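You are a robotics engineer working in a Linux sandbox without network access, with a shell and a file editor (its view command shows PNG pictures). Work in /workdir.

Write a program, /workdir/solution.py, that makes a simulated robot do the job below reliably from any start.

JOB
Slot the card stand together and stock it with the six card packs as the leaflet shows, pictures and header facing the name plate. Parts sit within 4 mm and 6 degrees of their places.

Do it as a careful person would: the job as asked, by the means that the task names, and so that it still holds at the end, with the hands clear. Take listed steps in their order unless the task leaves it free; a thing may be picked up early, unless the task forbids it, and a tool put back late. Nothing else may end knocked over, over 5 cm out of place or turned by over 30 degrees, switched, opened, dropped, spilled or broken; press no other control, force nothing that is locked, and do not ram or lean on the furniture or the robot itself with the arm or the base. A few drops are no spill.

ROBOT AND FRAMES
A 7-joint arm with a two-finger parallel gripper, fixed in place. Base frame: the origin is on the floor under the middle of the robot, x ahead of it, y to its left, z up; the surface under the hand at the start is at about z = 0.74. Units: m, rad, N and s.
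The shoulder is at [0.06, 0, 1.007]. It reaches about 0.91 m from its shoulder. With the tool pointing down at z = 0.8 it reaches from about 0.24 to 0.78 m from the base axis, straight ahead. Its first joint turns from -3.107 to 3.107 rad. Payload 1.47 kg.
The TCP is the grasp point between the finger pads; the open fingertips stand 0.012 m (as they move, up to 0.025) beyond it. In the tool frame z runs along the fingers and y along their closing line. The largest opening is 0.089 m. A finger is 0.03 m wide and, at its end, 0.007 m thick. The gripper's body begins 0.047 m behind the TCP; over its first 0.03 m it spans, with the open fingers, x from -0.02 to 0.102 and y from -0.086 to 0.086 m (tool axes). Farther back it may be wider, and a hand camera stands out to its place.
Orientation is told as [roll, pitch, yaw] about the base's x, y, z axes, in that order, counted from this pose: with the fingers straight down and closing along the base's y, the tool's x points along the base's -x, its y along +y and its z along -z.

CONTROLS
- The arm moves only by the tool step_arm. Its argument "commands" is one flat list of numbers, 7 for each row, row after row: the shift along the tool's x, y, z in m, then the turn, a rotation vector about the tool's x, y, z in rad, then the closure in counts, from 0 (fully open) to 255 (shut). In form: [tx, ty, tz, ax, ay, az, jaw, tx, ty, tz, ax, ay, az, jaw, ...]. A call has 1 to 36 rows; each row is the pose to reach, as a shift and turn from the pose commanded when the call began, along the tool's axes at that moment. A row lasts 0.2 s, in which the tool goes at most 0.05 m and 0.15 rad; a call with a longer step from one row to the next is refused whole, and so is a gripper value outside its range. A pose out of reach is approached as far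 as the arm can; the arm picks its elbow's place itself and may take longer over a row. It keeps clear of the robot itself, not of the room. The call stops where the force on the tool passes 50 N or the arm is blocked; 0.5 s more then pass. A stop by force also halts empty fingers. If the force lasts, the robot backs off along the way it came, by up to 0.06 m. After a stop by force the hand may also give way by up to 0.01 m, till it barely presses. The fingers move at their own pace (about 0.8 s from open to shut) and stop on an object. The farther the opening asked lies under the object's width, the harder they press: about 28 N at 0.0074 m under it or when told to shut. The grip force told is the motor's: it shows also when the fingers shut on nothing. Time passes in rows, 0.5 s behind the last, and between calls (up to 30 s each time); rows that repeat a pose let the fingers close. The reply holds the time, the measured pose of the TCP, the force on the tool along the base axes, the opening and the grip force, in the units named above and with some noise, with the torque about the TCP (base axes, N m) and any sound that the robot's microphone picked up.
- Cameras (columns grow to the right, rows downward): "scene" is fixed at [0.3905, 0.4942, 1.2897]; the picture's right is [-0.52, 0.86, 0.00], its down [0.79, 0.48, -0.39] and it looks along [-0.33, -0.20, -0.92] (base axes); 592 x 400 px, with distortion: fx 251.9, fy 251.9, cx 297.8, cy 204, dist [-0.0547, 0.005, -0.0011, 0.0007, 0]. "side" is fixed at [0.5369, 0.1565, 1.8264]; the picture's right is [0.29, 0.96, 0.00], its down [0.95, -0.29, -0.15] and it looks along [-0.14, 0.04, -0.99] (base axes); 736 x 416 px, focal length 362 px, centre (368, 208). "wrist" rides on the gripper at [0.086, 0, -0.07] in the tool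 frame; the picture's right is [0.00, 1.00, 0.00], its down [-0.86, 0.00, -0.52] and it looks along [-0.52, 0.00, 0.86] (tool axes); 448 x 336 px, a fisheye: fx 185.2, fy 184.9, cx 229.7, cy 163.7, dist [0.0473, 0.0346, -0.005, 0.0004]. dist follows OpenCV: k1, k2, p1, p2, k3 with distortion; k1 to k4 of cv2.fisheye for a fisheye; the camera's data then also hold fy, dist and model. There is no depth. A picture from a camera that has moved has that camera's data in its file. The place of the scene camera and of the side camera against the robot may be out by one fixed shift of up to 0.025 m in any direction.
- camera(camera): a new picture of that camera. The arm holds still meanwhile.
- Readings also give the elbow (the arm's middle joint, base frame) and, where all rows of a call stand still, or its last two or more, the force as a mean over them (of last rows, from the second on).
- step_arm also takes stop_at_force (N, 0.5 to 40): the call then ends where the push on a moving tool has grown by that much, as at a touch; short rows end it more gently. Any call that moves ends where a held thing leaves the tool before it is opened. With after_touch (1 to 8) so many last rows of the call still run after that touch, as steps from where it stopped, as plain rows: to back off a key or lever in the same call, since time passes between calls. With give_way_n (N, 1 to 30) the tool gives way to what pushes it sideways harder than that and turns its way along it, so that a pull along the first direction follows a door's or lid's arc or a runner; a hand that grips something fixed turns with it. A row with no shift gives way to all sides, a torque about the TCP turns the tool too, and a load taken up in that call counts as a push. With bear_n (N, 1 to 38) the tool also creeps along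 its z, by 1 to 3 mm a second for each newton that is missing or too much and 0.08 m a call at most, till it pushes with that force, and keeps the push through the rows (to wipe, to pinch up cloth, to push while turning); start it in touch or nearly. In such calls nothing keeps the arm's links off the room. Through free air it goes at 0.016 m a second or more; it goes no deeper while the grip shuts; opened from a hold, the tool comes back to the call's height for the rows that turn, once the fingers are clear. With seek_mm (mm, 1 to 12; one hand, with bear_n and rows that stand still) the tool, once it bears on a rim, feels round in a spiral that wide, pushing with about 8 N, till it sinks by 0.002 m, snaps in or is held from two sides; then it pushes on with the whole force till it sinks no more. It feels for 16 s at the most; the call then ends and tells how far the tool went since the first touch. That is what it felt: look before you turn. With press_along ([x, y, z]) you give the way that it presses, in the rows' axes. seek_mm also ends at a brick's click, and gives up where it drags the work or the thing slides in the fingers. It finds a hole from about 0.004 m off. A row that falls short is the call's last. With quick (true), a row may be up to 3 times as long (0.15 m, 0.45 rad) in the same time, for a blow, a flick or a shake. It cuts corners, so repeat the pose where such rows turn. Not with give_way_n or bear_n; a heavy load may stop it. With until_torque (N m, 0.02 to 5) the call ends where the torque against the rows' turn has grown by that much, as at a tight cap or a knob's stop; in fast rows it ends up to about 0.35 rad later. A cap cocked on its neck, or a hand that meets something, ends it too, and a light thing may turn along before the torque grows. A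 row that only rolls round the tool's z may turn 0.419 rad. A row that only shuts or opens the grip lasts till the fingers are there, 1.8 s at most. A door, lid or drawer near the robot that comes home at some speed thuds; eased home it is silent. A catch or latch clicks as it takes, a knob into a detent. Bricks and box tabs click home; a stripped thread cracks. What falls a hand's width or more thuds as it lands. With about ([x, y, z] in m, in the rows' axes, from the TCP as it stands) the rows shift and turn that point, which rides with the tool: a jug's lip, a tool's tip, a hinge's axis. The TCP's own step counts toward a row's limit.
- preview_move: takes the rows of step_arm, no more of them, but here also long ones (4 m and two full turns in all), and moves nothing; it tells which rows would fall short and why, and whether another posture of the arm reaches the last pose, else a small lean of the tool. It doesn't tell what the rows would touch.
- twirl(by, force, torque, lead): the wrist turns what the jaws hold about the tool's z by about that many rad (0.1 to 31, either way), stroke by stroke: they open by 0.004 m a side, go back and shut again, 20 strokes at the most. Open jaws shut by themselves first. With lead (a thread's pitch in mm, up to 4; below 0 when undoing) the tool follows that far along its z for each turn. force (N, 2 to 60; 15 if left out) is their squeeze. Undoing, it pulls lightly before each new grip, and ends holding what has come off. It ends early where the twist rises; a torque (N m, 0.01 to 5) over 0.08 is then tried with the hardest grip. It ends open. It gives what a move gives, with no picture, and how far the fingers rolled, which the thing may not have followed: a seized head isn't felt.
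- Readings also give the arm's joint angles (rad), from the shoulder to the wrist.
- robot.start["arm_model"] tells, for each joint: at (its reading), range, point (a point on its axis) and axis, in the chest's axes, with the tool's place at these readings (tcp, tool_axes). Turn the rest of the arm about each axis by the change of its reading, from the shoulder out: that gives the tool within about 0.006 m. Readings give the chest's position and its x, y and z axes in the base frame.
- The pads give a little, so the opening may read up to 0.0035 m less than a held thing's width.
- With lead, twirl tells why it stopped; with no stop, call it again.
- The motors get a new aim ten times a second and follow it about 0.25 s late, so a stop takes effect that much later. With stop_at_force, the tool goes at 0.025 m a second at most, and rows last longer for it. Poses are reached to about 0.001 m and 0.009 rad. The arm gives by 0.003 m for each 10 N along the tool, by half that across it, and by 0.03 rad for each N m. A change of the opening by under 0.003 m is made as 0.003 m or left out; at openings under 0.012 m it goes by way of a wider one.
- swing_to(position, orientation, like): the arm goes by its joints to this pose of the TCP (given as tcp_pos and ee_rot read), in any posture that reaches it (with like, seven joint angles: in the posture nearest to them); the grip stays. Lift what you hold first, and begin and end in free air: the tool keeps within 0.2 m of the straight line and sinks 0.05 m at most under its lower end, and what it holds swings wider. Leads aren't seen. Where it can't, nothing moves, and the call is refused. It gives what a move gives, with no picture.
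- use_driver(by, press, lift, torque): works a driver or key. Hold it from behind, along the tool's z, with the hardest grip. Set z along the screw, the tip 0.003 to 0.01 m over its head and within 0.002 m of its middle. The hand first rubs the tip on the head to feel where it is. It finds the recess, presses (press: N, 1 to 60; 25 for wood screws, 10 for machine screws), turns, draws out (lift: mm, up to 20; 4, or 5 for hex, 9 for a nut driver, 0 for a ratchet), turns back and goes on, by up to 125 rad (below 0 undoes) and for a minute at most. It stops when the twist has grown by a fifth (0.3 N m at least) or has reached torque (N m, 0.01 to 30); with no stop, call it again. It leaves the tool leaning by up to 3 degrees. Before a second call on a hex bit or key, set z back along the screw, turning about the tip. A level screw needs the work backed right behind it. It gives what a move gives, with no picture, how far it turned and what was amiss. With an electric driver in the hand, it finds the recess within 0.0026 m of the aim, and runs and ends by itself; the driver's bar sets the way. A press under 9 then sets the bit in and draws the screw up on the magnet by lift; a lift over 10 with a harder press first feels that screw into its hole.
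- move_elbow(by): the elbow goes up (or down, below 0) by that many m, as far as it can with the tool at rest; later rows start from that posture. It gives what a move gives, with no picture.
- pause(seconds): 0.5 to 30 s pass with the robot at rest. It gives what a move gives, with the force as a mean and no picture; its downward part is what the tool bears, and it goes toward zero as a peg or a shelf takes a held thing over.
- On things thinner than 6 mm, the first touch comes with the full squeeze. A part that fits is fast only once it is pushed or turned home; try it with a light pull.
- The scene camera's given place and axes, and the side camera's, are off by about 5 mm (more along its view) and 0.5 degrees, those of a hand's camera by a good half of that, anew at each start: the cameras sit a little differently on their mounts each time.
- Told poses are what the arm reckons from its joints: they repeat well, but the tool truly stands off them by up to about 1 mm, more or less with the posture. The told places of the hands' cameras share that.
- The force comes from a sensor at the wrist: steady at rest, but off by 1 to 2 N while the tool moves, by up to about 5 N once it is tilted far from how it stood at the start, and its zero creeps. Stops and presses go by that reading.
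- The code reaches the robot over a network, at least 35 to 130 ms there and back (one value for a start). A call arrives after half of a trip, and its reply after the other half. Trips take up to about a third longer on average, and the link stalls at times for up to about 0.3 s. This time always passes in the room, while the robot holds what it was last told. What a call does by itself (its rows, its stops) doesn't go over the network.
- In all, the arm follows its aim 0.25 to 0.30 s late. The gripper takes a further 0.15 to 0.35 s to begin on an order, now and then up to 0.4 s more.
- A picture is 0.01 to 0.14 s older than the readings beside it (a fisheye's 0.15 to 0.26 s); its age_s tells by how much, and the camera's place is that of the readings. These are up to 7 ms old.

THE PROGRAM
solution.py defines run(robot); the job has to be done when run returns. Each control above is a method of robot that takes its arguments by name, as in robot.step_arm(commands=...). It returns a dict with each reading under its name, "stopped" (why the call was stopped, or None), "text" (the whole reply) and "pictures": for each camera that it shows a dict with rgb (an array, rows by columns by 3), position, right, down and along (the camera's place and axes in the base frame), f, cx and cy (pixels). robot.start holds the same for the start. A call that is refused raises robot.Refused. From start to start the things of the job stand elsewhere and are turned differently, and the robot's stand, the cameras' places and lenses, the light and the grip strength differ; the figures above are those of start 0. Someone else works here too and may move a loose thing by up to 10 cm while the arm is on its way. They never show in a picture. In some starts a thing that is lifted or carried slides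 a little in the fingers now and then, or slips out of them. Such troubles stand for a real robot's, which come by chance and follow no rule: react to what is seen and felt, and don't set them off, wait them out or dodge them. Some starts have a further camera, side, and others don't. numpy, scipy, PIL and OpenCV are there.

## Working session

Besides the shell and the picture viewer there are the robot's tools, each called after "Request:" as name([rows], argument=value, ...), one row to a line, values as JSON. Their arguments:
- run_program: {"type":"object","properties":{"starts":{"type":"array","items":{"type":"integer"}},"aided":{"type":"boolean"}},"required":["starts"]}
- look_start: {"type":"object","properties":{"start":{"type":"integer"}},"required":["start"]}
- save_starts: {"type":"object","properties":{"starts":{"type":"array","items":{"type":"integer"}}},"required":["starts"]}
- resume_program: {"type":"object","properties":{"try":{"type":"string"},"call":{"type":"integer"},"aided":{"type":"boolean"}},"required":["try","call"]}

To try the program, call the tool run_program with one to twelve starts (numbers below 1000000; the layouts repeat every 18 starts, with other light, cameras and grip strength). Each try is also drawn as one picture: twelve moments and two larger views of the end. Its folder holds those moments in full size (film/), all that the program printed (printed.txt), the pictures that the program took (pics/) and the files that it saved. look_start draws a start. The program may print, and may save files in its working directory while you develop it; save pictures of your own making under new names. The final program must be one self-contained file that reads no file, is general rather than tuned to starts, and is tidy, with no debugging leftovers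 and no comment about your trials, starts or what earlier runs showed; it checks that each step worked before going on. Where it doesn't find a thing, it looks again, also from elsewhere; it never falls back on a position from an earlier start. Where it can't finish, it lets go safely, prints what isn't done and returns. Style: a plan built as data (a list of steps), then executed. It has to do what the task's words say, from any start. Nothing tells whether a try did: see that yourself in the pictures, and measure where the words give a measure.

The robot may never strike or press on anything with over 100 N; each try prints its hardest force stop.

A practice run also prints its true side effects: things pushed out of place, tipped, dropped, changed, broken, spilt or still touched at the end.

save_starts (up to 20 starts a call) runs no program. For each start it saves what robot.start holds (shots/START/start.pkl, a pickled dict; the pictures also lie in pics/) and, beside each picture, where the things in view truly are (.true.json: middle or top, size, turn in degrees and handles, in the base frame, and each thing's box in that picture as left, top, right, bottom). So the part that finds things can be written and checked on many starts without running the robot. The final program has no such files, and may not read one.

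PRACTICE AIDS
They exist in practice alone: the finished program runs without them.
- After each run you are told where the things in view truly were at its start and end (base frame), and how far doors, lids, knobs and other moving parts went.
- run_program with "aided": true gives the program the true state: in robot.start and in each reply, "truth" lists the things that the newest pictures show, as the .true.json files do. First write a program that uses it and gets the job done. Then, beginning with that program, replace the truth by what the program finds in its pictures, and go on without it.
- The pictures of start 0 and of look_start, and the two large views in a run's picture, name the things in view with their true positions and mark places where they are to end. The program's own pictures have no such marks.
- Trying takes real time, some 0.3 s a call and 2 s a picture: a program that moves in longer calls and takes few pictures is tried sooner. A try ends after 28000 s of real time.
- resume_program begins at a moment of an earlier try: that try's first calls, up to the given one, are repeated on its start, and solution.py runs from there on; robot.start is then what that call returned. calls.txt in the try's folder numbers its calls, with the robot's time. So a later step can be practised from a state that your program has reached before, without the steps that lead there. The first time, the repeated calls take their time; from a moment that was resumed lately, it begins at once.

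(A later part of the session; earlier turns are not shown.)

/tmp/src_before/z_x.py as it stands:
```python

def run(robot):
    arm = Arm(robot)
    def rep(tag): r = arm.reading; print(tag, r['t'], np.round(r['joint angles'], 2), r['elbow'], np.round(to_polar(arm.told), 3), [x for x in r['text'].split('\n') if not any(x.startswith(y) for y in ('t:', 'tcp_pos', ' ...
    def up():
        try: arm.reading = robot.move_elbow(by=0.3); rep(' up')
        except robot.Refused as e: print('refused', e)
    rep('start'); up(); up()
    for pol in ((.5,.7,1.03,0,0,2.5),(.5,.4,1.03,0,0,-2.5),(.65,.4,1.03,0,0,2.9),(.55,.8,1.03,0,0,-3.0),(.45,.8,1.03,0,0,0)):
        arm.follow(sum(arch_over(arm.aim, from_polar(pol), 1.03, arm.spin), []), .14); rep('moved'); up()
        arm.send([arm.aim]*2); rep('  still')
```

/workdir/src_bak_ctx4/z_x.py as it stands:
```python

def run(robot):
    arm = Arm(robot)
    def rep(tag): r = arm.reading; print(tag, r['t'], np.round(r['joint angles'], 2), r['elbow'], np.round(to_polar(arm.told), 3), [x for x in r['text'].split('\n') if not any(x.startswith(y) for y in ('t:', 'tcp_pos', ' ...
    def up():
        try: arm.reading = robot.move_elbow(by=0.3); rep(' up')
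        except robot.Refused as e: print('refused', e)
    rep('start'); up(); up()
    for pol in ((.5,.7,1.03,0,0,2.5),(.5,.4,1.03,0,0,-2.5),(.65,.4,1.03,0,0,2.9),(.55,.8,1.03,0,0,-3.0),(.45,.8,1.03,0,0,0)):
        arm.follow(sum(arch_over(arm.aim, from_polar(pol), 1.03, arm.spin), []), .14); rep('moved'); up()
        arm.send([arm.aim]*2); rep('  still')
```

```bash
cd /workdir && ls && cat build.sh && ls src && diff -r src src_bak_ctx14 | head -100; cat src/z_x.py; cat src/z_resume.py | head -50
```

```text
A3.pkl
R88.npy
base.py
build.sh
data.py
dev.py
e.py
e055.py
e061.py
e072.py
e1.py
e2.py
e3.py
e4.py
e5.py
e6.py
e7.py
e8.py
e9.py
ed.py
final_v1.py
final_v2.py
final_v3.py
final_v4.py
final_v5.py
lib0.py
meas.py
mkresume.py
mount3.pkl
o1.txt
o2.txt
o_after.txt
o_before.txt
pics
q.pkl
runs
s136.pkl
sheet.py
shots
sol.py
solution.py
src
src_bak_ctx10
src_bak_ctx12
src_bak_ctx13
src_bak_ctx14
src_bak_ctx4
src_bak_ctx5
src_bak_ctx6
src_bak_ctx7
src_bak_ctx7b
src_bak_ctx8
start0
t1.py
t10.py
t100.py
t101.py
t102.py
t103.py
t104.py
t105.py
t106.py
t107.py
t108.py
t109.py
t11.py
t110.py
t111.py
t12.py
t120.py
t121.py
t122.py
t123.py
t13.py
t14.py
t15.py
t16.py
t17.py
t18.py
t19.py
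t2.py
t20.py
t21.py
t22.py
t23.py
t24.py
t25.py
t26.py
t27.py
t28.py
t29.py
t3.py
t30.py
t31.py
t32.py
t33.py
t34.py
t35.py
t36.py
t37.py
t38.py
t39.py
t4.py
t40.py
t41.py
t42.py
t43.py
t44.py
t45.py
t46.py
t47.py
t48.py
t49.py
t5.py
t50.py
t51.py
t52.py
t53.py
t54.py
t55.py
t56.py
t57.py
t58.py
t59.py
t6.py
t60.py
t61.py
t62.py
t63.py
t64.py
t65.py
t66.py
t67.py
t68.py
t69.py
t7.py
t70.py
t71.py
t72.py
t73.py
t74.py
t75.py
t76.py
t77.py
t78.py
t79.py
t8.py
t80.py
t81.py
t82.py
t83.py
t84.py
t85.py
t86.py
t87.py
t88.py
t89.py
t9.py
t90.py
t91.py
t92.py
t93.py
t94.py
t95.py
t96.py
t97.py
t98.py
t99.py
v
#!/bin/bash
cd /workdir; cat src/[a-y]_*.py > solution.py; for f in "$@"; do cat src/$f >> solution.py; done; python3 -c "import ast;ast.parse(open('solution.py').read())"
a_geometry.py
b_parts.py
c_camera.py
d_finder.py
e_room.py
f_grips.py
g_arm.py
h_plan.py
i_eyes.py
j_worker.py
z_aim.py
z_collect.py
z_dev.py
z_drop.py
z_drop2.py
z_drop3.py
z_drop4.py
z_resume.py
z_short.py
z_slide.py
z_x.py
diff -r src/j_worker.py src_bak_ctx14/j_worker.py
234d233
<         slid = apart(inverse(body.local), GRIPS[body.shape][0][self.grip])[0]
244,245c243,244
<         # A panel is seen edge-on here, which hides whether it has jammed askew after a bump, a slide or an odd grip.
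<         doubt = body.shape in STANCES and (misses or max(short, slid) > 3.5 * MM or GRIPS[body.shape][2][self.grip] > 3)
---
>         # A panel is seen edge-on here, which hides any swing that it took from a bump or in an odd grip.
>         doubt = body.shape in STANCES and (misses or GRIPS[body.shape][2][self.grip] > 3)
diff -r src/z_resume.py src_bak_ctx14/z_resume.py
2c2
< STATE = {'state': [{'name': 'bench', 'shape': 'BENCH', 'pose': [[0.7198990389504022, 0.6940787950357564, -3.3554272323543883e-10, 0.6402528068480529], [-0.6940787950357565, 0.7198990389504023, 1.0894460062864781e-09, 0.2766592900116715], [9.977182552838467e-10, -5.513980438876458e-10, 0.9999999999999994, 0.7459999999462689], [0.0, 0.0, 0.0, 1.0]], 'held': False, 'placed': False, 'parent': None}, {'name': 'leaflet', 'shape': 'LEAFLET', 'pose': [[0.7128483799193024, 0.3454407111199738, -0.6103424467848784, 0.6985812119394916], [-0.7011723149332141, 0.3687956881385844, -0.6102025280032735, 0.33870678845140445], [0.014302867461559898, 0.8629371098239513, 0.5051088718989818, 0.7489927911425142], [0.0, 0.0, 0.0, 1.0]], 'held': False, 'placed': False, 'parent': None}, {'name': 'rack', 'shape': 'RACK', 'pose': [[0.7204933634345693, 0.6934618325811025, 1.1899682639232898e-11, 0.29666138806291775], [-0.6934618325811024, 0.7204933634345698, -4.879985484797896e-12, 0.2816772752571948], [-1.195772604581797e-11, -4.735978574684889e-12, 0.9999999999999991, 0.7460000000113666], [0.0, 0.0, 0.0, 1.0]], 'held': False, 'placed': False, 'parent': None}, {'name': 'low rail', 'shape': 'LOW_RAIL', 'pose': [[0.8469013783940994, 0.5317480661222627, -0.0014315898165371285, 0.515881217482442], [-0.531749973844702, 0.8468975518547175, -0.0025498977698032352, 0.10517573422668697], [-0.00014349329701690466, 0.0029207597835103436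, 0.9999957242768278, 0.765493663097445], [0.0, 0.0, 0.0, 1.0]], 'held': False, 'placed': True, 'parent': 'plinth'}, {'name': 'tall rail', 'shape': 'TALL_RAIL', 'pose': [[-0.8488049081915192, -0.52869573117316, 0.0033244050980274736, 0.5342254666260234], [0.5286962567388217, -0.8488107228132068, -0.0007905363136266729, 0.13550646827058466], [0.0032397438685323864, 0.0010865894281006268, 0.9999941616744814, 0.7662227108436532], [0.0, 0.0, 0.0, 1.0]], 'held': False, 'placed': True, 'parent': 'plinth'}, {'name': 'tall rail', 'shape': 'TALL_RAIL', 'pose': [[-0.8482637952580603, -0.5295695740508121, 0.0021447363527696394, 0.5532680520927873], [0.529573014058224, -0.8482628713005851, 0.001588695740890493, 0.16496861664786278], [0.0009779752899833996, 0.002483427573374536, 0.9999964380695497, 0.8001685058488252], [0.0, 0.0, 0.0, 1.0]], 'held': False, 'placed': True, 'parent': 'plinth'}, {'name': 'left side', 'shape': 'LEFT_SIDE', 'pose': [[0.8418710460777276, 0.5396512747574707, -0.005444577910633408, 0.47192302331178987], [-0.539670055431737, 0.8418718880989032, -0.0028205139758728935, 0.19496646920646243], [0.0030615431229754505, 0.005312784714178884, 0.9999812004594227, 0.7541506839832576], [0.0, 0.0, 0.0, 1.0]], 'held': False, 'placed': True, 'parent': 'plinth'}, {'name': 'right side', 'shape': 'RIGHT_SIDE', 'pose': [[0.8464070630314001, 0.532536457547948, -7.094250106887763e-05, 0.6151181354345326], [-0.5325363610970615, 0.8464068125950183, -0.000729179152717538, 0.10516474392223647], [-0.00032826826669878295, 0.0006549618464417165, 0.9999997316324162, 0.7543566855904417], [0.0, 0.0, 0.0, 1.0]], 'held': False, 'placed': True, 'parent': 'plinth'}, {'name': 'header', 'shape': 'HEADER', 'pose': [[0.8478826505700675, 0.5301839174751642, -0.00015656613866514275, 0.5715030186724462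], [-0.5301832728940682, 0.8478820144666015, 0.001336670255247856, 0.19494328231637847], [0.0008414306853484905, -0.0010503307711358456, 0.9999990943994076, 0.8348873323968334], [0.0, 0.0, 0.0, 1.0]], 'held': False, 'placed': True, 'parent': 'plinth'}, {'name': 'plinth', 'shape': 'PLINTH', 'pose': [[0.847117853810344, 0.5314050637279947, 1.5604474892088974e-10, 0.543564043810354], [-0.5314050637279939, 0.8471178538103432, 1.9440762131997416e-10, 0.15021801900024853], [-2.8879098407483656e-11, -2.476091366816791e-10, 0.9999999999999957, 0.7639999999605519], [0.0, 0.0, 0.0, 1.0]], 'held': False, 'placed': False, 'parent': None}, {'name': 'strawberry pack', 'shape': 'PACK', 'pose': [[0.7570856243061224, 0.653312139573187, -0.002146102353777367, 0.6602015578981588], [-0.6533156538238679, 0.75708212075224, -0.00230627534844119, 0.02218093927889086], [0.00011805803901413617, 0.003148130174427424, 0.9999950376570396, 0.7839145504273739], [0.0, 0.0, 0.0, 1.0]], 'held': False, 'placed': False, 'parent': None}, {'name': 'strawberry pack', 'shape': 'PACK', 'pose': [[0.6696183091486129, 0.742696628415751, -0.003610843783707349, 0.6982684039579542], [-0.7427038123963577, 0.6696190299008163, -0.0011839960330548612, -0.10516157672241064], [0.0015385398497620325, 0.003474612865819982, 0.9999927799542175, 0.7839168518732533], [0.0, 0.0, 0.0, 1.0]], 'held': False, 'placed': False, 'parent': None}, {'name': 'sunflower pack', 'shape': 'PACK', 'pose': [[0.6704008363784772, 0.7419991174505188, 0.00016818350495697863, 0.6148572601789266], [-0.7419990927122357, 0.670400701705122, 0.0004955476775816951, -0.025055025719414016], [0.00025494559968188723, -0.00045700758560342203, 0.9999998630733948, 0.7840118273962796], [0.0, 0.0, 0.0, 1.0]], 'held': False, 'placed': False, 'parent': None}, {'name':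 'sunflower pack', 'shape': 'PACK', 'pose': [[-0.7266960631939711, -0.6869582700552629, -0.0010802504639083063, 0.6572104894795207], [0.6869585173266765, -0.7266966097542418, 0.00018122920785580923, -0.11740701680522417], [-0.00090951125291973, -0.0006103887051433152, 0.999999400107275, 0.7840227556135411], [0.0, 0.0, 0.0, 1.0]], 'held': False, 'placed': False, 'parent': None}, {'name': 'rose pack', 'shape': 'PACK', 'pose': [[-0.1293720266894963, -0.9915907181421415, -0.0032751190217329878, 0.7271328102318309], [0.9915955592451924, -0.12936771312516687, -0.0014972260952244045, 0.05553090418566283], [0.0010609408409303878, -0.003441292652301466, 0.9999935159336851, 0.7839927600058069], [0.0, 0.0, 0.0, 1.0]], 'held': False, 'placed': False, 'parent': None}, {'name': 'rose pack', 'shape': 'PACK', 'pose': [[0.6262858354866524, 0.7795933044826515, -0.0005760855879850464, 0.782399880880418], [-0.77959273236087, 0.6262860825268862, 0.0009562861697243936, -0.0508046721220157], [0.001106308681185853, -0.000149796345159189, 0.9999993768208836, 0.7839966251639544], [0.0, 0.0, 0.0, 1.0]], 'held': False, 'placed': False, 'parent': None}, {'name': 'shelf', 'shape': 'SHELF', 'pose': [[0.7216545274541736, 0.692253238757614, -0.0004432093072641558, 0.6582009501719751], [-0.6922507857948941, 0.7216499214999225, -0.003200057110089633, 0.29605930467834163], [-0.0018954079368736654, 0.002616147692833323, 0.9999947815863853, 0.746366056490981], [0.0, 0.0, 0.0, 1.0]], 'held': False, 'placed': False, 'parent': None}, {'name': 'shelf', 'shape': 'SHELF', 'pose': [[0.720056015964346, 0.6939141627122067, -0.0015711973046420634, 0.7977738059439322], [-0.6939149789105613, 0.7200569427484899, 3.525980332271905e-05, 0.07817342907549911], [0.0011558188045353137, 0.0010648883110107865, 0.9999987650471254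, 0.7462576065053289], [0.0, 0.0, 0.0, 1.0]], 'held': False, 'placed': False, 'parent': None}, {'name': 'shelf', 'shape': 'SHELF', 'pose': [[-0.9706544817442332, -0.240431243925573, -0.004763823489254648, 0.4996217791652214], [0.24042975899019003, -0.9706661310609975, 0.0008905071556232727, 0.5788729211945739], [-0.004838187858523426, -0.00028099017176226154, 0.9999882564224267, 0.7458640712855859], [0.0, 0.0, 0.0, 1.0]], 'held': False, 'placed': False, 'parent': None}], 'mount': [[0.005990138794037792, -0.8546904560533668, -0.5191034025784422, 0.08666982799617994], [0.9999820571706222, 0.005088771489536739, 0.0031606552388336573, -0.0004132796716037936], [-5.9783272343514866e-05, -0.5191130211582203, 0.8547056029358563, -0.07216975812187865], [0.0, 0.0, 0.0, 1.0]], 'white': [85.89804077148438, 79.07450866699219, 69.3686294555664]}
---
> STATE = {'state': [{'name': 'bench', 'shape': 'BENCH', 'pose': [[0.7561644373903403, 0.654381649823824, 1.872016447193904e-10, 0.5611422164573502], [-0.6543816498238236, 0.7561644373903408, -3.592565665021839e-10, 0.3635013209011871], [-3.766461310555213e-10, 1.4915571836671623e-10, 0.9999999999999994, 0.7459999999287461], [0.0, 0.0, 0.0, 1.0]], 'held': False, 'placed': False, 'parent': None}, {'name': 'leaflet', 'shape': 'LEAFLET', 'pose': [[0.7544886074985835, 0.3270016712159902, -0.5690490736103502, 0.6150375092152779], [-0.6562763177506388, 0.3850802016368437, -0.6488564040425199, 0.427451667391494], [0.006952403506030967, 0.8630081954009926, 0.5051420777921912, 0.7506333722142436], [0.0, 0.0, 0.0, 1.0]], 'held': False, 'placed': False, 'parent': None}, {'name': 'rack', 'shape': 'RACK', 'pose': [[0.7530516744505974, 0.6579613785072413, -1.3621022960479069e-10, 0.21764439466857305], [-0.6579613785072418, 0.7530516744505975, -2.7753129995564096e-10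, 0.3495297436784201], [-8.003153521650975e-11, 2.986164805815953e-10, 0.9999999999999968, 0.7460000000816547], [0.0, 0.0, 0.0, 1.0]], 'held': False, 'placed': False, 'parent': None}, {'name': 'low rail', 'shape': 'LOW_RAIL', 'pose': [[0.5907616548641207, -0.8068459937439684, -0.00045773517973097324, 0.5271993402465155], [0.8068192470655412, 0.5907465116636158, -0.007826973990489074, 0.22620544199325057], [0.006585568068056062, 0.004254566554133743, 0.9999692640059474, 0.7659205584372125], [0.0, 0.0, 0.0, 1.0]], 'held': False, 'placed': True, 'parent': 'plinth'}, {'name': 'tall rail', 'shape': 'TALL_RAIL', 'pose': [[0.5917360775344296, -0.8061307359597568, -0.0012849455736693377, 0.4988760692537062], [0.8061181285608111, 0.5917345893103262, -0.004872229401270484, 0.24742867365837057], [0.004688000614332216, 0.001847255993606868, 0.999987305067153, 0.766126554168638], [0.0, 0.0, 0.0, 1.0]], 'held': False, 'placed': True, 'parent': 'plinth'}, {'name': 'tall rail', 'shape': 'TALL_RAIL', 'pose': [[0.5941398118329853, -0.8043553906770772, -0.003207722520193329, 0.4704472452681621], [0.8043565396529734, 0.5941456160088712, -0.0012426161584504626, 0.26824814941409447], [0.00290535927833782, -0.0018418648559472063, 0.9999940831931171, 0.8003681241345924], [0.0, 0.0, 0.0, 1.0]], 'held': False, 'placed': True, 'parent': 'plinth'}, {'name': 'left side', 'shape': 'LEFT_SIDE', 'pose': [[0.5931066149521794, -0.8051182948814553, 0.003012398900273609, 0.4344588556147768], [0.8051239110707306, 0.5931032690522772, -0.0020000154154205365, 0.18950058740421044], [-0.0001764146344417516, 0.0036115767571856506, 0.9999934626742071, 0.7545617194940233], [0.0, 0.0, 0.0, 1.0]], 'held': False, 'placed': True, 'parent': 'plinth'}, {'name': 'right side', 'shape': 'RIGHT_SIDE', 'pose': [[0.5921706518923311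, -0.8058120587790669, -0.0009192190359301237, 0.5354260445367778], [0.8058119402500357, 0.5921712350916012, -0.0005876057750906084, 0.3258862709770498], [0.0010178348912026672, -0.0003927547799665075, 0.9999994048776997, 0.753726591167611], [0.0, 0.0, 0.0, 1.0]], 'held': False, 'placed': True, 'parent': 'plinth'}, {'name': 'header', 'shape': 'HEADER', 'pose': [[0.5878510230910052, -0.8089652588242502, 0.002526789711795884, 0.44235142350367407], [0.808969166112495, 0.5878471586896551, -0.0021462291898187353, 0.289312082722583], [0.00025085869935240706, 0.0033057579911158156, 0.999994504501869, 0.8351249826103971], [0.0, 0.0, 0.0, 1.0]], 'held': False, 'placed': True, 'parent': 'plinth'}, {'name': 'plinth', 'shape': 'PLINTH', 'pose': [[0.5931907690673794, -0.8050619302222951, -1.6799359720303754e-10, 0.4848447868505765], [0.8050619302222947, 0.5931907690673804, 1.7825436138704922e-10, 0.25808636901776094], [-4.3853549125541695e-11, -2.4098409135006097e-10, 0.9999999999999888, 0.7640000000242404], [0.0, 0.0, 0.0, 1.0]], 'held': False, 'placed': False, 'parent': None}, {'name': 'strawberry pack', 'shape': 'PACK', 'pose': [[0.9413596978197788, -0.337394056781475, -0.0026776424691190752, 0.6769106708847796], [0.3373982990534702, 0.9413610604380588, 0.0013197298050603252, 0.0007602799903533705], [0.002075359361419184, -0.002145772465049454, 0.9999955442620974, 0.783742870719752], [0.0, 0.0, 0.0, 1.0]], 'held': False, 'placed': False, 'parent': None}, {'name': 'strawberry pack', 'shape': 'PACK', 'pose': [[0.7897372844645402, 0.6134420097461049, -0.0019804558146269058, 0.5935789528963015], [-0.6134451149272007, 0.7897348159978985, -0.0020028411614119316, 0.11031747297804025], [0.00033540800109758685, 0.0027966192848393034, 0.9999960332031563, 0.7838105927693972], [0.0, 0.0, 0.0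, 1.0]], 'held': False, 'placed': False, 'parent': None}, {'name': 'sunflower pack', 'shape': 'PACK', 'pose': [[0.47514655330734146, -0.8798936556392313, -0.004786193266668709, 0.5555953701067042], [0.8799028271307624, 0.4751213655498808, 0.005541011217296767, 0.047648903941564166], [-0.0026014779352799486, -0.006844177368271874, 0.9999731944150817, 0.7840567799198485], [0.0, 0.0, 0.0, 1.0]], 'held': False, 'placed': False, 'parent': None}, {'name': 'sunflower pack', 'shape': 'PACK', 'pose': [[0.8166902657805176, 0.5770639374482509, -0.00377119027221665, 0.7255301185239813], [-0.5770666160379399, 0.8166969593264799, 0.00044416371045623336, 0.07917184810006438], [0.0033362304879884282, 0.0018134838300806917, 0.9999927903952747, 0.7839291701036605], [0.0, 0.0, 0.0, 1.0]], 'held': False, 'placed': False, 'parent': None}, {'name': 'rose pack', 'shape': 'PACK', 'pose': [[0.5903647288202434, -0.8071258978826771, 0.00415595140324203, 0.4316881903551996], [0.8071360392112493, 0.5903625504167069, -0.0018636716017104344, 0.24383154910323404], [-0.0009493004549368434, 0.0044546641345208395, 0.9999896273442008, 0.8818030828748563], [0.0, 0.0, 0.0, 1.0]], 'held': False, 'placed': True, 'parent': 'plinth'}, {'name': 'shelf', 'shape': 'SHELF', 'pose': [[0.5884170664149532, -0.8085405033079375, 0.00525456583817887, 0.4562221665068916], [0.8085565593170535, 0.5884142128528064, -0.002237073570748531, 0.28017047256285565], [-0.0012830966307253349, 0.005564945942676988, 0.999983692386835, 0.838580135799526], [0.0, 0.0, 0.0, 1.0]], 'held': False, 'placed': True, 'parent': 'plinth'}, {'name': 'shelf', 'shape': 'SHELF', 'pose': [[0.5877565698176852, -0.8090157325416709, -0.00597989432971584, 0.5131047929553267], [0.8089910621040001, 0.5877860128797635, -0.00640815876298614, 0.23800820556371047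], [0.008699199501386286, -0.0010712436516865994, 0.9999615874447264, 0.7698877477130894], [0.0, 0.0, 0.0, 1.0]], 'held': False, 'placed': True, 'parent': 'plinth'}, {'name': 'shelf', 'shape': 'SHELF', 'pose': [[0.5918670143266799, -0.8060337922144014, 0.001721383302733939, 0.48395267707070533], [0.8060250098438255, 0.5918469030162719, -0.006397413249815817, 0.2584421890950123], [0.004137735885484586, 0.005173895873113411, 0.9999780547307753, 0.8041766610958426], [0.0, 0.0, 0.0, 1.0]], 'held': False, 'placed': True, 'parent': 'plinth'}, {'name': 'rose pack', 'shape': 'PACK', 'pose': [[-0.9044472787492244, 0.0004883834258057266, 0.42658513973736933, 0.671635725499767], [-0.426585215079403, -0.0020139829629851795, -0.9044451327461956, 0.14299194135445126], [0.00041741919130980923, -0.9999978526748211, 0.0020298785590578, 0.7559354351589881], [0.0, 0.0, 0.0, 1.0]], 'held': False, 'placed': False, 'parent': None}], 'mount': [[-0.001014961124853196, -0.856590953222593, -0.5159950665569633, 0.08753189206914234], [0.9999989627465804, -0.0003420903951420384, -0.0013990996837148822, 0.0009270581439218131], [0.001021939175516946, -0.5159959513711044, 0.8565904119291496, -0.07676396521869812], [0.0, 0.0, 0.0, 1.0]], 'white': [166.41567993164062, 149.11764526367188, 135.67059326171875]}
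diff -r src/z_x.py src_bak_ctx14/z_x.py
2,3c2
< Res2 = Worker
< class Worker(Res2):
---
> class Worker(Worker):
5c4
<         step = FITTINGS[5]; self.focus = self.place(step)[:3, 3]
---
>         step = list(self.placed)[-1]; self.focus = self.place(step)[:3, 3]
7c6
< PLAN = [Step("survey"), Step("gather"), *FITTINGS[:7]]
---
> PLAN = [Step("survey"), Step("gather"), *FITTINGS[:1]]

Res2 = Worker
class Worker(Res2):
    def gather(self):
        step = FITTINGS[5]; self.focus = self.place(step)[:3, 3]
        self.review(self.take_stock(self.focus), [step])
PLAN = [Step("survey"), Step("gather"), *FITTINGS[:7]]

STATE = {'state': [{'name': 'bench', 'shape': 'BENCH', 'pose': [[0.7198990389504022, 0.6940787950357564, -3.3554272323543883e-10, 0.6402528068480529], [-0.6940787950357565, 0.7198990389504023, 1.0894460062864781e-09, 0.2766592900116715], [9.977182552838467e-10, -5.513980438876458e-10, 0.9999999999999994, 0.7459999999462689], [0.0, 0.0, 0.0, 1.0]], 'held': False, 'placed': False, 'parent': None}, {'name': 'leaflet', 'shape': 'LEAFLET', 'pose': [[0.7128483799193024, 0.3454407111199738, -0.6103424467848784, 0.6985812119394916], [-0.7011723149332141, 0.3687956881385844, -0.6102025280032735, 0.33870678845140445], [0.014302867461559898, 0.8629371098239513, 0.5051088718989818, 0.7489927911425142], [0.0, 0.0, 0.0, 1.0]], 'held': False, 'placed': False, 'parent': None}, {'name': 'rack', 'shape': 'RACK', 'pose': [[0.7204933634345693, 0.6934618325811025, 1.1899682639232898e-11, 0.29666138806291775], [-0.6934618325811024, 0.7204933634345698, -4.879985484797896e-12, 0.2816772752571948], [-1.195772604581797e-11, -4.735978574684889e-12, 0.9999999999999991, 0.7460000000113666], [0.0, 0.0, 0.0, 1.0]], 'held': False, 'placed': False, 'parent': None}, {'name': 'low rail', 'shape':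 'LOW_RAIL', 'pose': [[0.8469013783940994, 0.5317480661222627, -0.0014315898165371285, 0.515881217482442], [-0.531749973844702, 0.8468975518547175, -0.0025498977698032352, 0.10517573422668697], [-0.00014349329701690466, 0.0029207597835103436, 0.9999957242768278, 0.765493663097445], [0.0, 0.0, 0.0, 1.0]], 'held': False, 'placed': True, 'parent': 'plinth'}, {'name': 'tall rail', 'shape': 'TALL_RAIL', 'pose': [[-0.8488049081915192, -0.52869573117316, 0.0033244050980274736, 0.5342254666260234], [0.5286962567388217, -0.8488107228132068, -0.0007905363136266729, 0.13550646827058466], [0.0032397438685323864, 0.0010865894281006268, 0.9999941616744814, 0.7662227108436532], [0.0, 0.0, 0.0, 1.0]], 'held': False, 'placed': True, 'parent': 'plinth'}, {'name': 'tall rail', 'shape': 'TALL_RAIL', 'pose': [[-0.8482637952580603, -0.5295695740508121, 0.0021447363527696394, 0.5532680520927873], [0.529573014058224, -0.8482628713005851, 0.001588695740890493, 0.16496861664786278], [0.0009779752899833996, 0.002483427573374536, 0.9999964380695497, 0.8001685058488252], [0.0, 0.0, 0.0, 1.0]], 'held': False, 'placed': True, 'parent': 'plinth'}, {'name': 'left side', 'shape': 'LEFT_SIDE', 'pose': [[0.8418710460777276, 0.5396512747574707, -0.005444577910633408, 0.47192302331178987], [-0.539670055431737, 0.8418718880989032, -0.0028205139758728935, 0.19496646920646243], [0.0030615431229754505, 0.005312784714178884, 0.9999812004594227, 0.7541506839832576], [0.0, 0.0, 0.0, 1.0]], 'held': False, 'placed': True, 'parent': 'plinth'}, {'name': 'right side', 'shape': 'RIGHT_SIDE', 'pose': [[0.8464070630314001, 0.532536457547948, -7.094250106887763e-05, 0.6151181354345326], [-0.5325363610970615, 0.8464068125950183, -0.000729179152717538, 0.10516474392223647], [-0.00032826826669878295, 0.0006549618464417165, 0.9999997316324162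, 0.7543566855904417], [0.0, 0.0, 0.0, 1.0]], 'held': False, 'placed': True, 'parent': 'plinth'}, {'name': 'header', 'shape': 'HEADER', 'pose': [[0.8478826505700675, 0.5301839174751642, -0.00015656613866514275, 0.5715030186724462], [-0.5301832728940682, 0.8478820144666015, 0.001336670255247856, 0.19494328231637847], [0.0008414306853484905, -0.0010503307711358456, 0.9999990943994076, 0.8348873323968334], [0.0, 0.0, 0.0, 1.0]], 'held': False, 'placed': True, 'parent': 'plinth'}, {'name': 'plinth', 'shape': 'PLINTH', 'pose': [[0.847117853810344, 0.5314050637279947, 1.5604474892088974e-10, 0.543564043810354], [-0.5314050637279939, 0.8471178538103432, 1.9440762131997416e-10, 0.15021801900024853], [-2.8879098407483656e-11, -2.476091366816791e-10, 0.9999999999999957, 0.7639999999605519], [0.0, 0.0, 0.0, 1.0]], 'held': False, 'placed': False, 'parent': None}, {'name': 'strawberry pack', 'shape': 'PACK', 'pose': [[0.7570856243061224, 0.653312139573187, -0.002146102353777367, 0.6602015578981588], [-0.6533156538238679, 0.75708212075224, -0.00230627534844119, 0.02218093927889086], [0.00011805803901413617, 0.003148130174427424, 0.9999950376570396, 0.7839145504273739], [0.0, 0.0, 0.0, 1.0]], 'held': False, 'placed': False, 'parent': None}, {'name': 'strawberry pack', 'shape': 'PACK', 'pose': [[0.6696183091486129, 0.742696628415751, -0.003610843783707349, 0.6982684039579542], [-0.7427038123963577, 0.6696190299008163, -0.0011839960330548612, -0.10516157672241064], [0.0015385398497620325, 0.003474612865819982, 0.9999927799542175, 0.7839168518732533], [0.0, 0.0, 0.0, 1.0]], 'held': False, 'placed': False, 'parent': None}, {'name': 'sunflower pack', 'shape': 'PACK', 'pose': [[0.6704008363784772, 0.7419991174505188, 0.00016818350495697863, 0.6148572601789266], [-0.7419990927122357, 0.670400701705122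, 0.0004955476775816951, -0.025055025719414016], [0.00025494559968188723, -0.00045700758560342203, 0.9999998630733948, 0.7840118273962796], [0.0, 0.0, 0.0, 1.0]], 'held': False, 'placed': False, 'parent': None}, {'name': 'sunflower pack', 'shape': 'PACK', 'pose': [[-0.7266960631939711, -0.6869582700552629, -0.0010802504639083063, 0.6572104894795207], [0.6869585173266765, -0.7266966097542418, 0.00018122920785580923, -0.11740701680522417], [-0.00090951125291973, -0.0006103887051433152, 0.999999400107275, 0.7840227556135411], [0.0, 0.0, 0.0, 1.0]], 'held': False, 'placed': False, 'parent': None}, {'name': 'rose pack', 'shape': 'PACK', 'pose': [[-0.1293720266894963, -0.9915907181421415, -0.0032751190217329878, 0.7271328102318309], [0.9915955592451924, -0.12936771312516687, -0.0014972260952244045, 0.05553090418566283], [0.0010609408409303878, -0.003441292652301466, 0.9999935159336851, 0.7839927600058069], [0.0, 0.0, 0.0, 1.0]], 'held': False, 'placed': False, 'parent': None}, {'name': 'rose pack', 'shape': 'PACK', 'pose': [[0.6262858354866524, 0.7795933044826515, -0.0005760855879850464, 0.782399880880418], [-0.77959273236087, 0.6262860825268862, 0.0009562861697243936, -0.0508046721220157], [0.001106308681185853, -0.000149796345159189, 0.9999993768208836, 0.7839966251639544], [0.0, 0.0, 0.0, 1.0]], 'held': False, 'placed': False, 'parent': None}, {'name': 'shelf', 'shape': 'SHELF', 'pose': [[0.7216545274541736, 0.692253238757614, -0.0004432093072641558, 0.6582009501719751], [-0.6922507857948941, 0.7216499214999225, -0.003200057110089633, 0.29605930467834163], [-0.0018954079368736654, 0.002616147692833323, 0.9999947815863853, 0.746366056490981], [0.0, 0.0, 0.0, 1.0]], 'held': False, 'placed': False, 'parent': None}, {'name': 'shelf', 'shape': 'SHELF', 'pose': [[0.720056015964346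, 0.6939141627122067, -0.0015711973046420634, 0.7977738059439322], [-0.6939149789105613, 0.7200569427484899, 3.525980332271905e-05, 0.07817342907549911], [0.0011558188045353137, 0.0010648883110107865, 0.9999987650471254, 0.7462576065053289], [0.0, 0.0, 0.0, 1.0]], 'held': False, 'placed': False, 'parent': None}, {'name': 'shelf', 'shape': 'SHELF', 'pose': [[-0.9706544817442332, -0.240431243925573, -0.004763823489254648, 0.4996217791652214], [0.24042975899019003, -0.9706661310609975, 0.0008905071556232727, 0.5788729211945739], [-0.004838187858523426, -0.00028099017176226154, 0.9999882564224267, 0.7458640712855859], [0.0, 0.0, 0.0, 1.0]], 'held': False, 'placed': False, 'parent': None}], 'mount': [[0.005990138794037792, -0.8546904560533668, -0.5191034025784422, 0.08666982799617994], [0.9999820571706222, 0.005088771489536739, 0.0031606552388336573, -0.0004132796716037936], [-5.9783272343514866e-05, -0.5191130211582203, 0.8547056029358563, -0.07216975812187865], [0.0, 0.0, 0.0, 1.0]], 'white': [85.89804077148438, 79.07450866699219, 69.3686294555664]}
Resumed = Worker
class Worker(Resumed):
    def survey(self):
        self.things = [Body(s['name'], globals()[s['shape']], np.array(s['pose'])) for s in STATE['state']]
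        self.bench = self.things[0]; self.rack, self.plinth = (next(b for b in self.things if b.name == k) for k in ('rack', 'plinth'))
        self.mount.local, self.white = np.array(STATE['mount']), np.array(STATE['white'])
        for s, b in zip(STATE['state'], self.things):
            if s['parent'] == 'rack': b.put(b.pose, self.rack)
        for st in FITTINGS:
            for s, b in zip(STATE['state'], self.things):
                if s['placed'] and b.name == st.part and self.in_place(st, b, .01, .2): self.placed[st] = b; b.put(b.pose, self.plinth)
        self.arm.open_to(self.arm.width)
    def gather(self): pass
```

```bash
cd /workdir; wc -l src/*.py
```

```text
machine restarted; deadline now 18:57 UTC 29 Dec
   173 src/a_geometry.py
   162 src/b_parts.py
   218 src/c_camera.py
   419 src/d_finder.py
   167 src/e_room.py
   237 src/f_grips.py
   120 src/g_arm.py
    21 src/h_plan.py
   265 src/i_eyes.py
   400 src/j_worker.py
     5 src/z_aim.py
    43 src/z_collect.py
    86 src/z_dev.py
    24 src/z_drop.py
    24 src/z_drop2.py
    23 src/z_drop3.py
    24 src/z_drop4.py
    15 src/z_resume.py
     2 src/z_short.py
    18 src/z_slide.py
     7 src/z_x.py
  2453 total
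```

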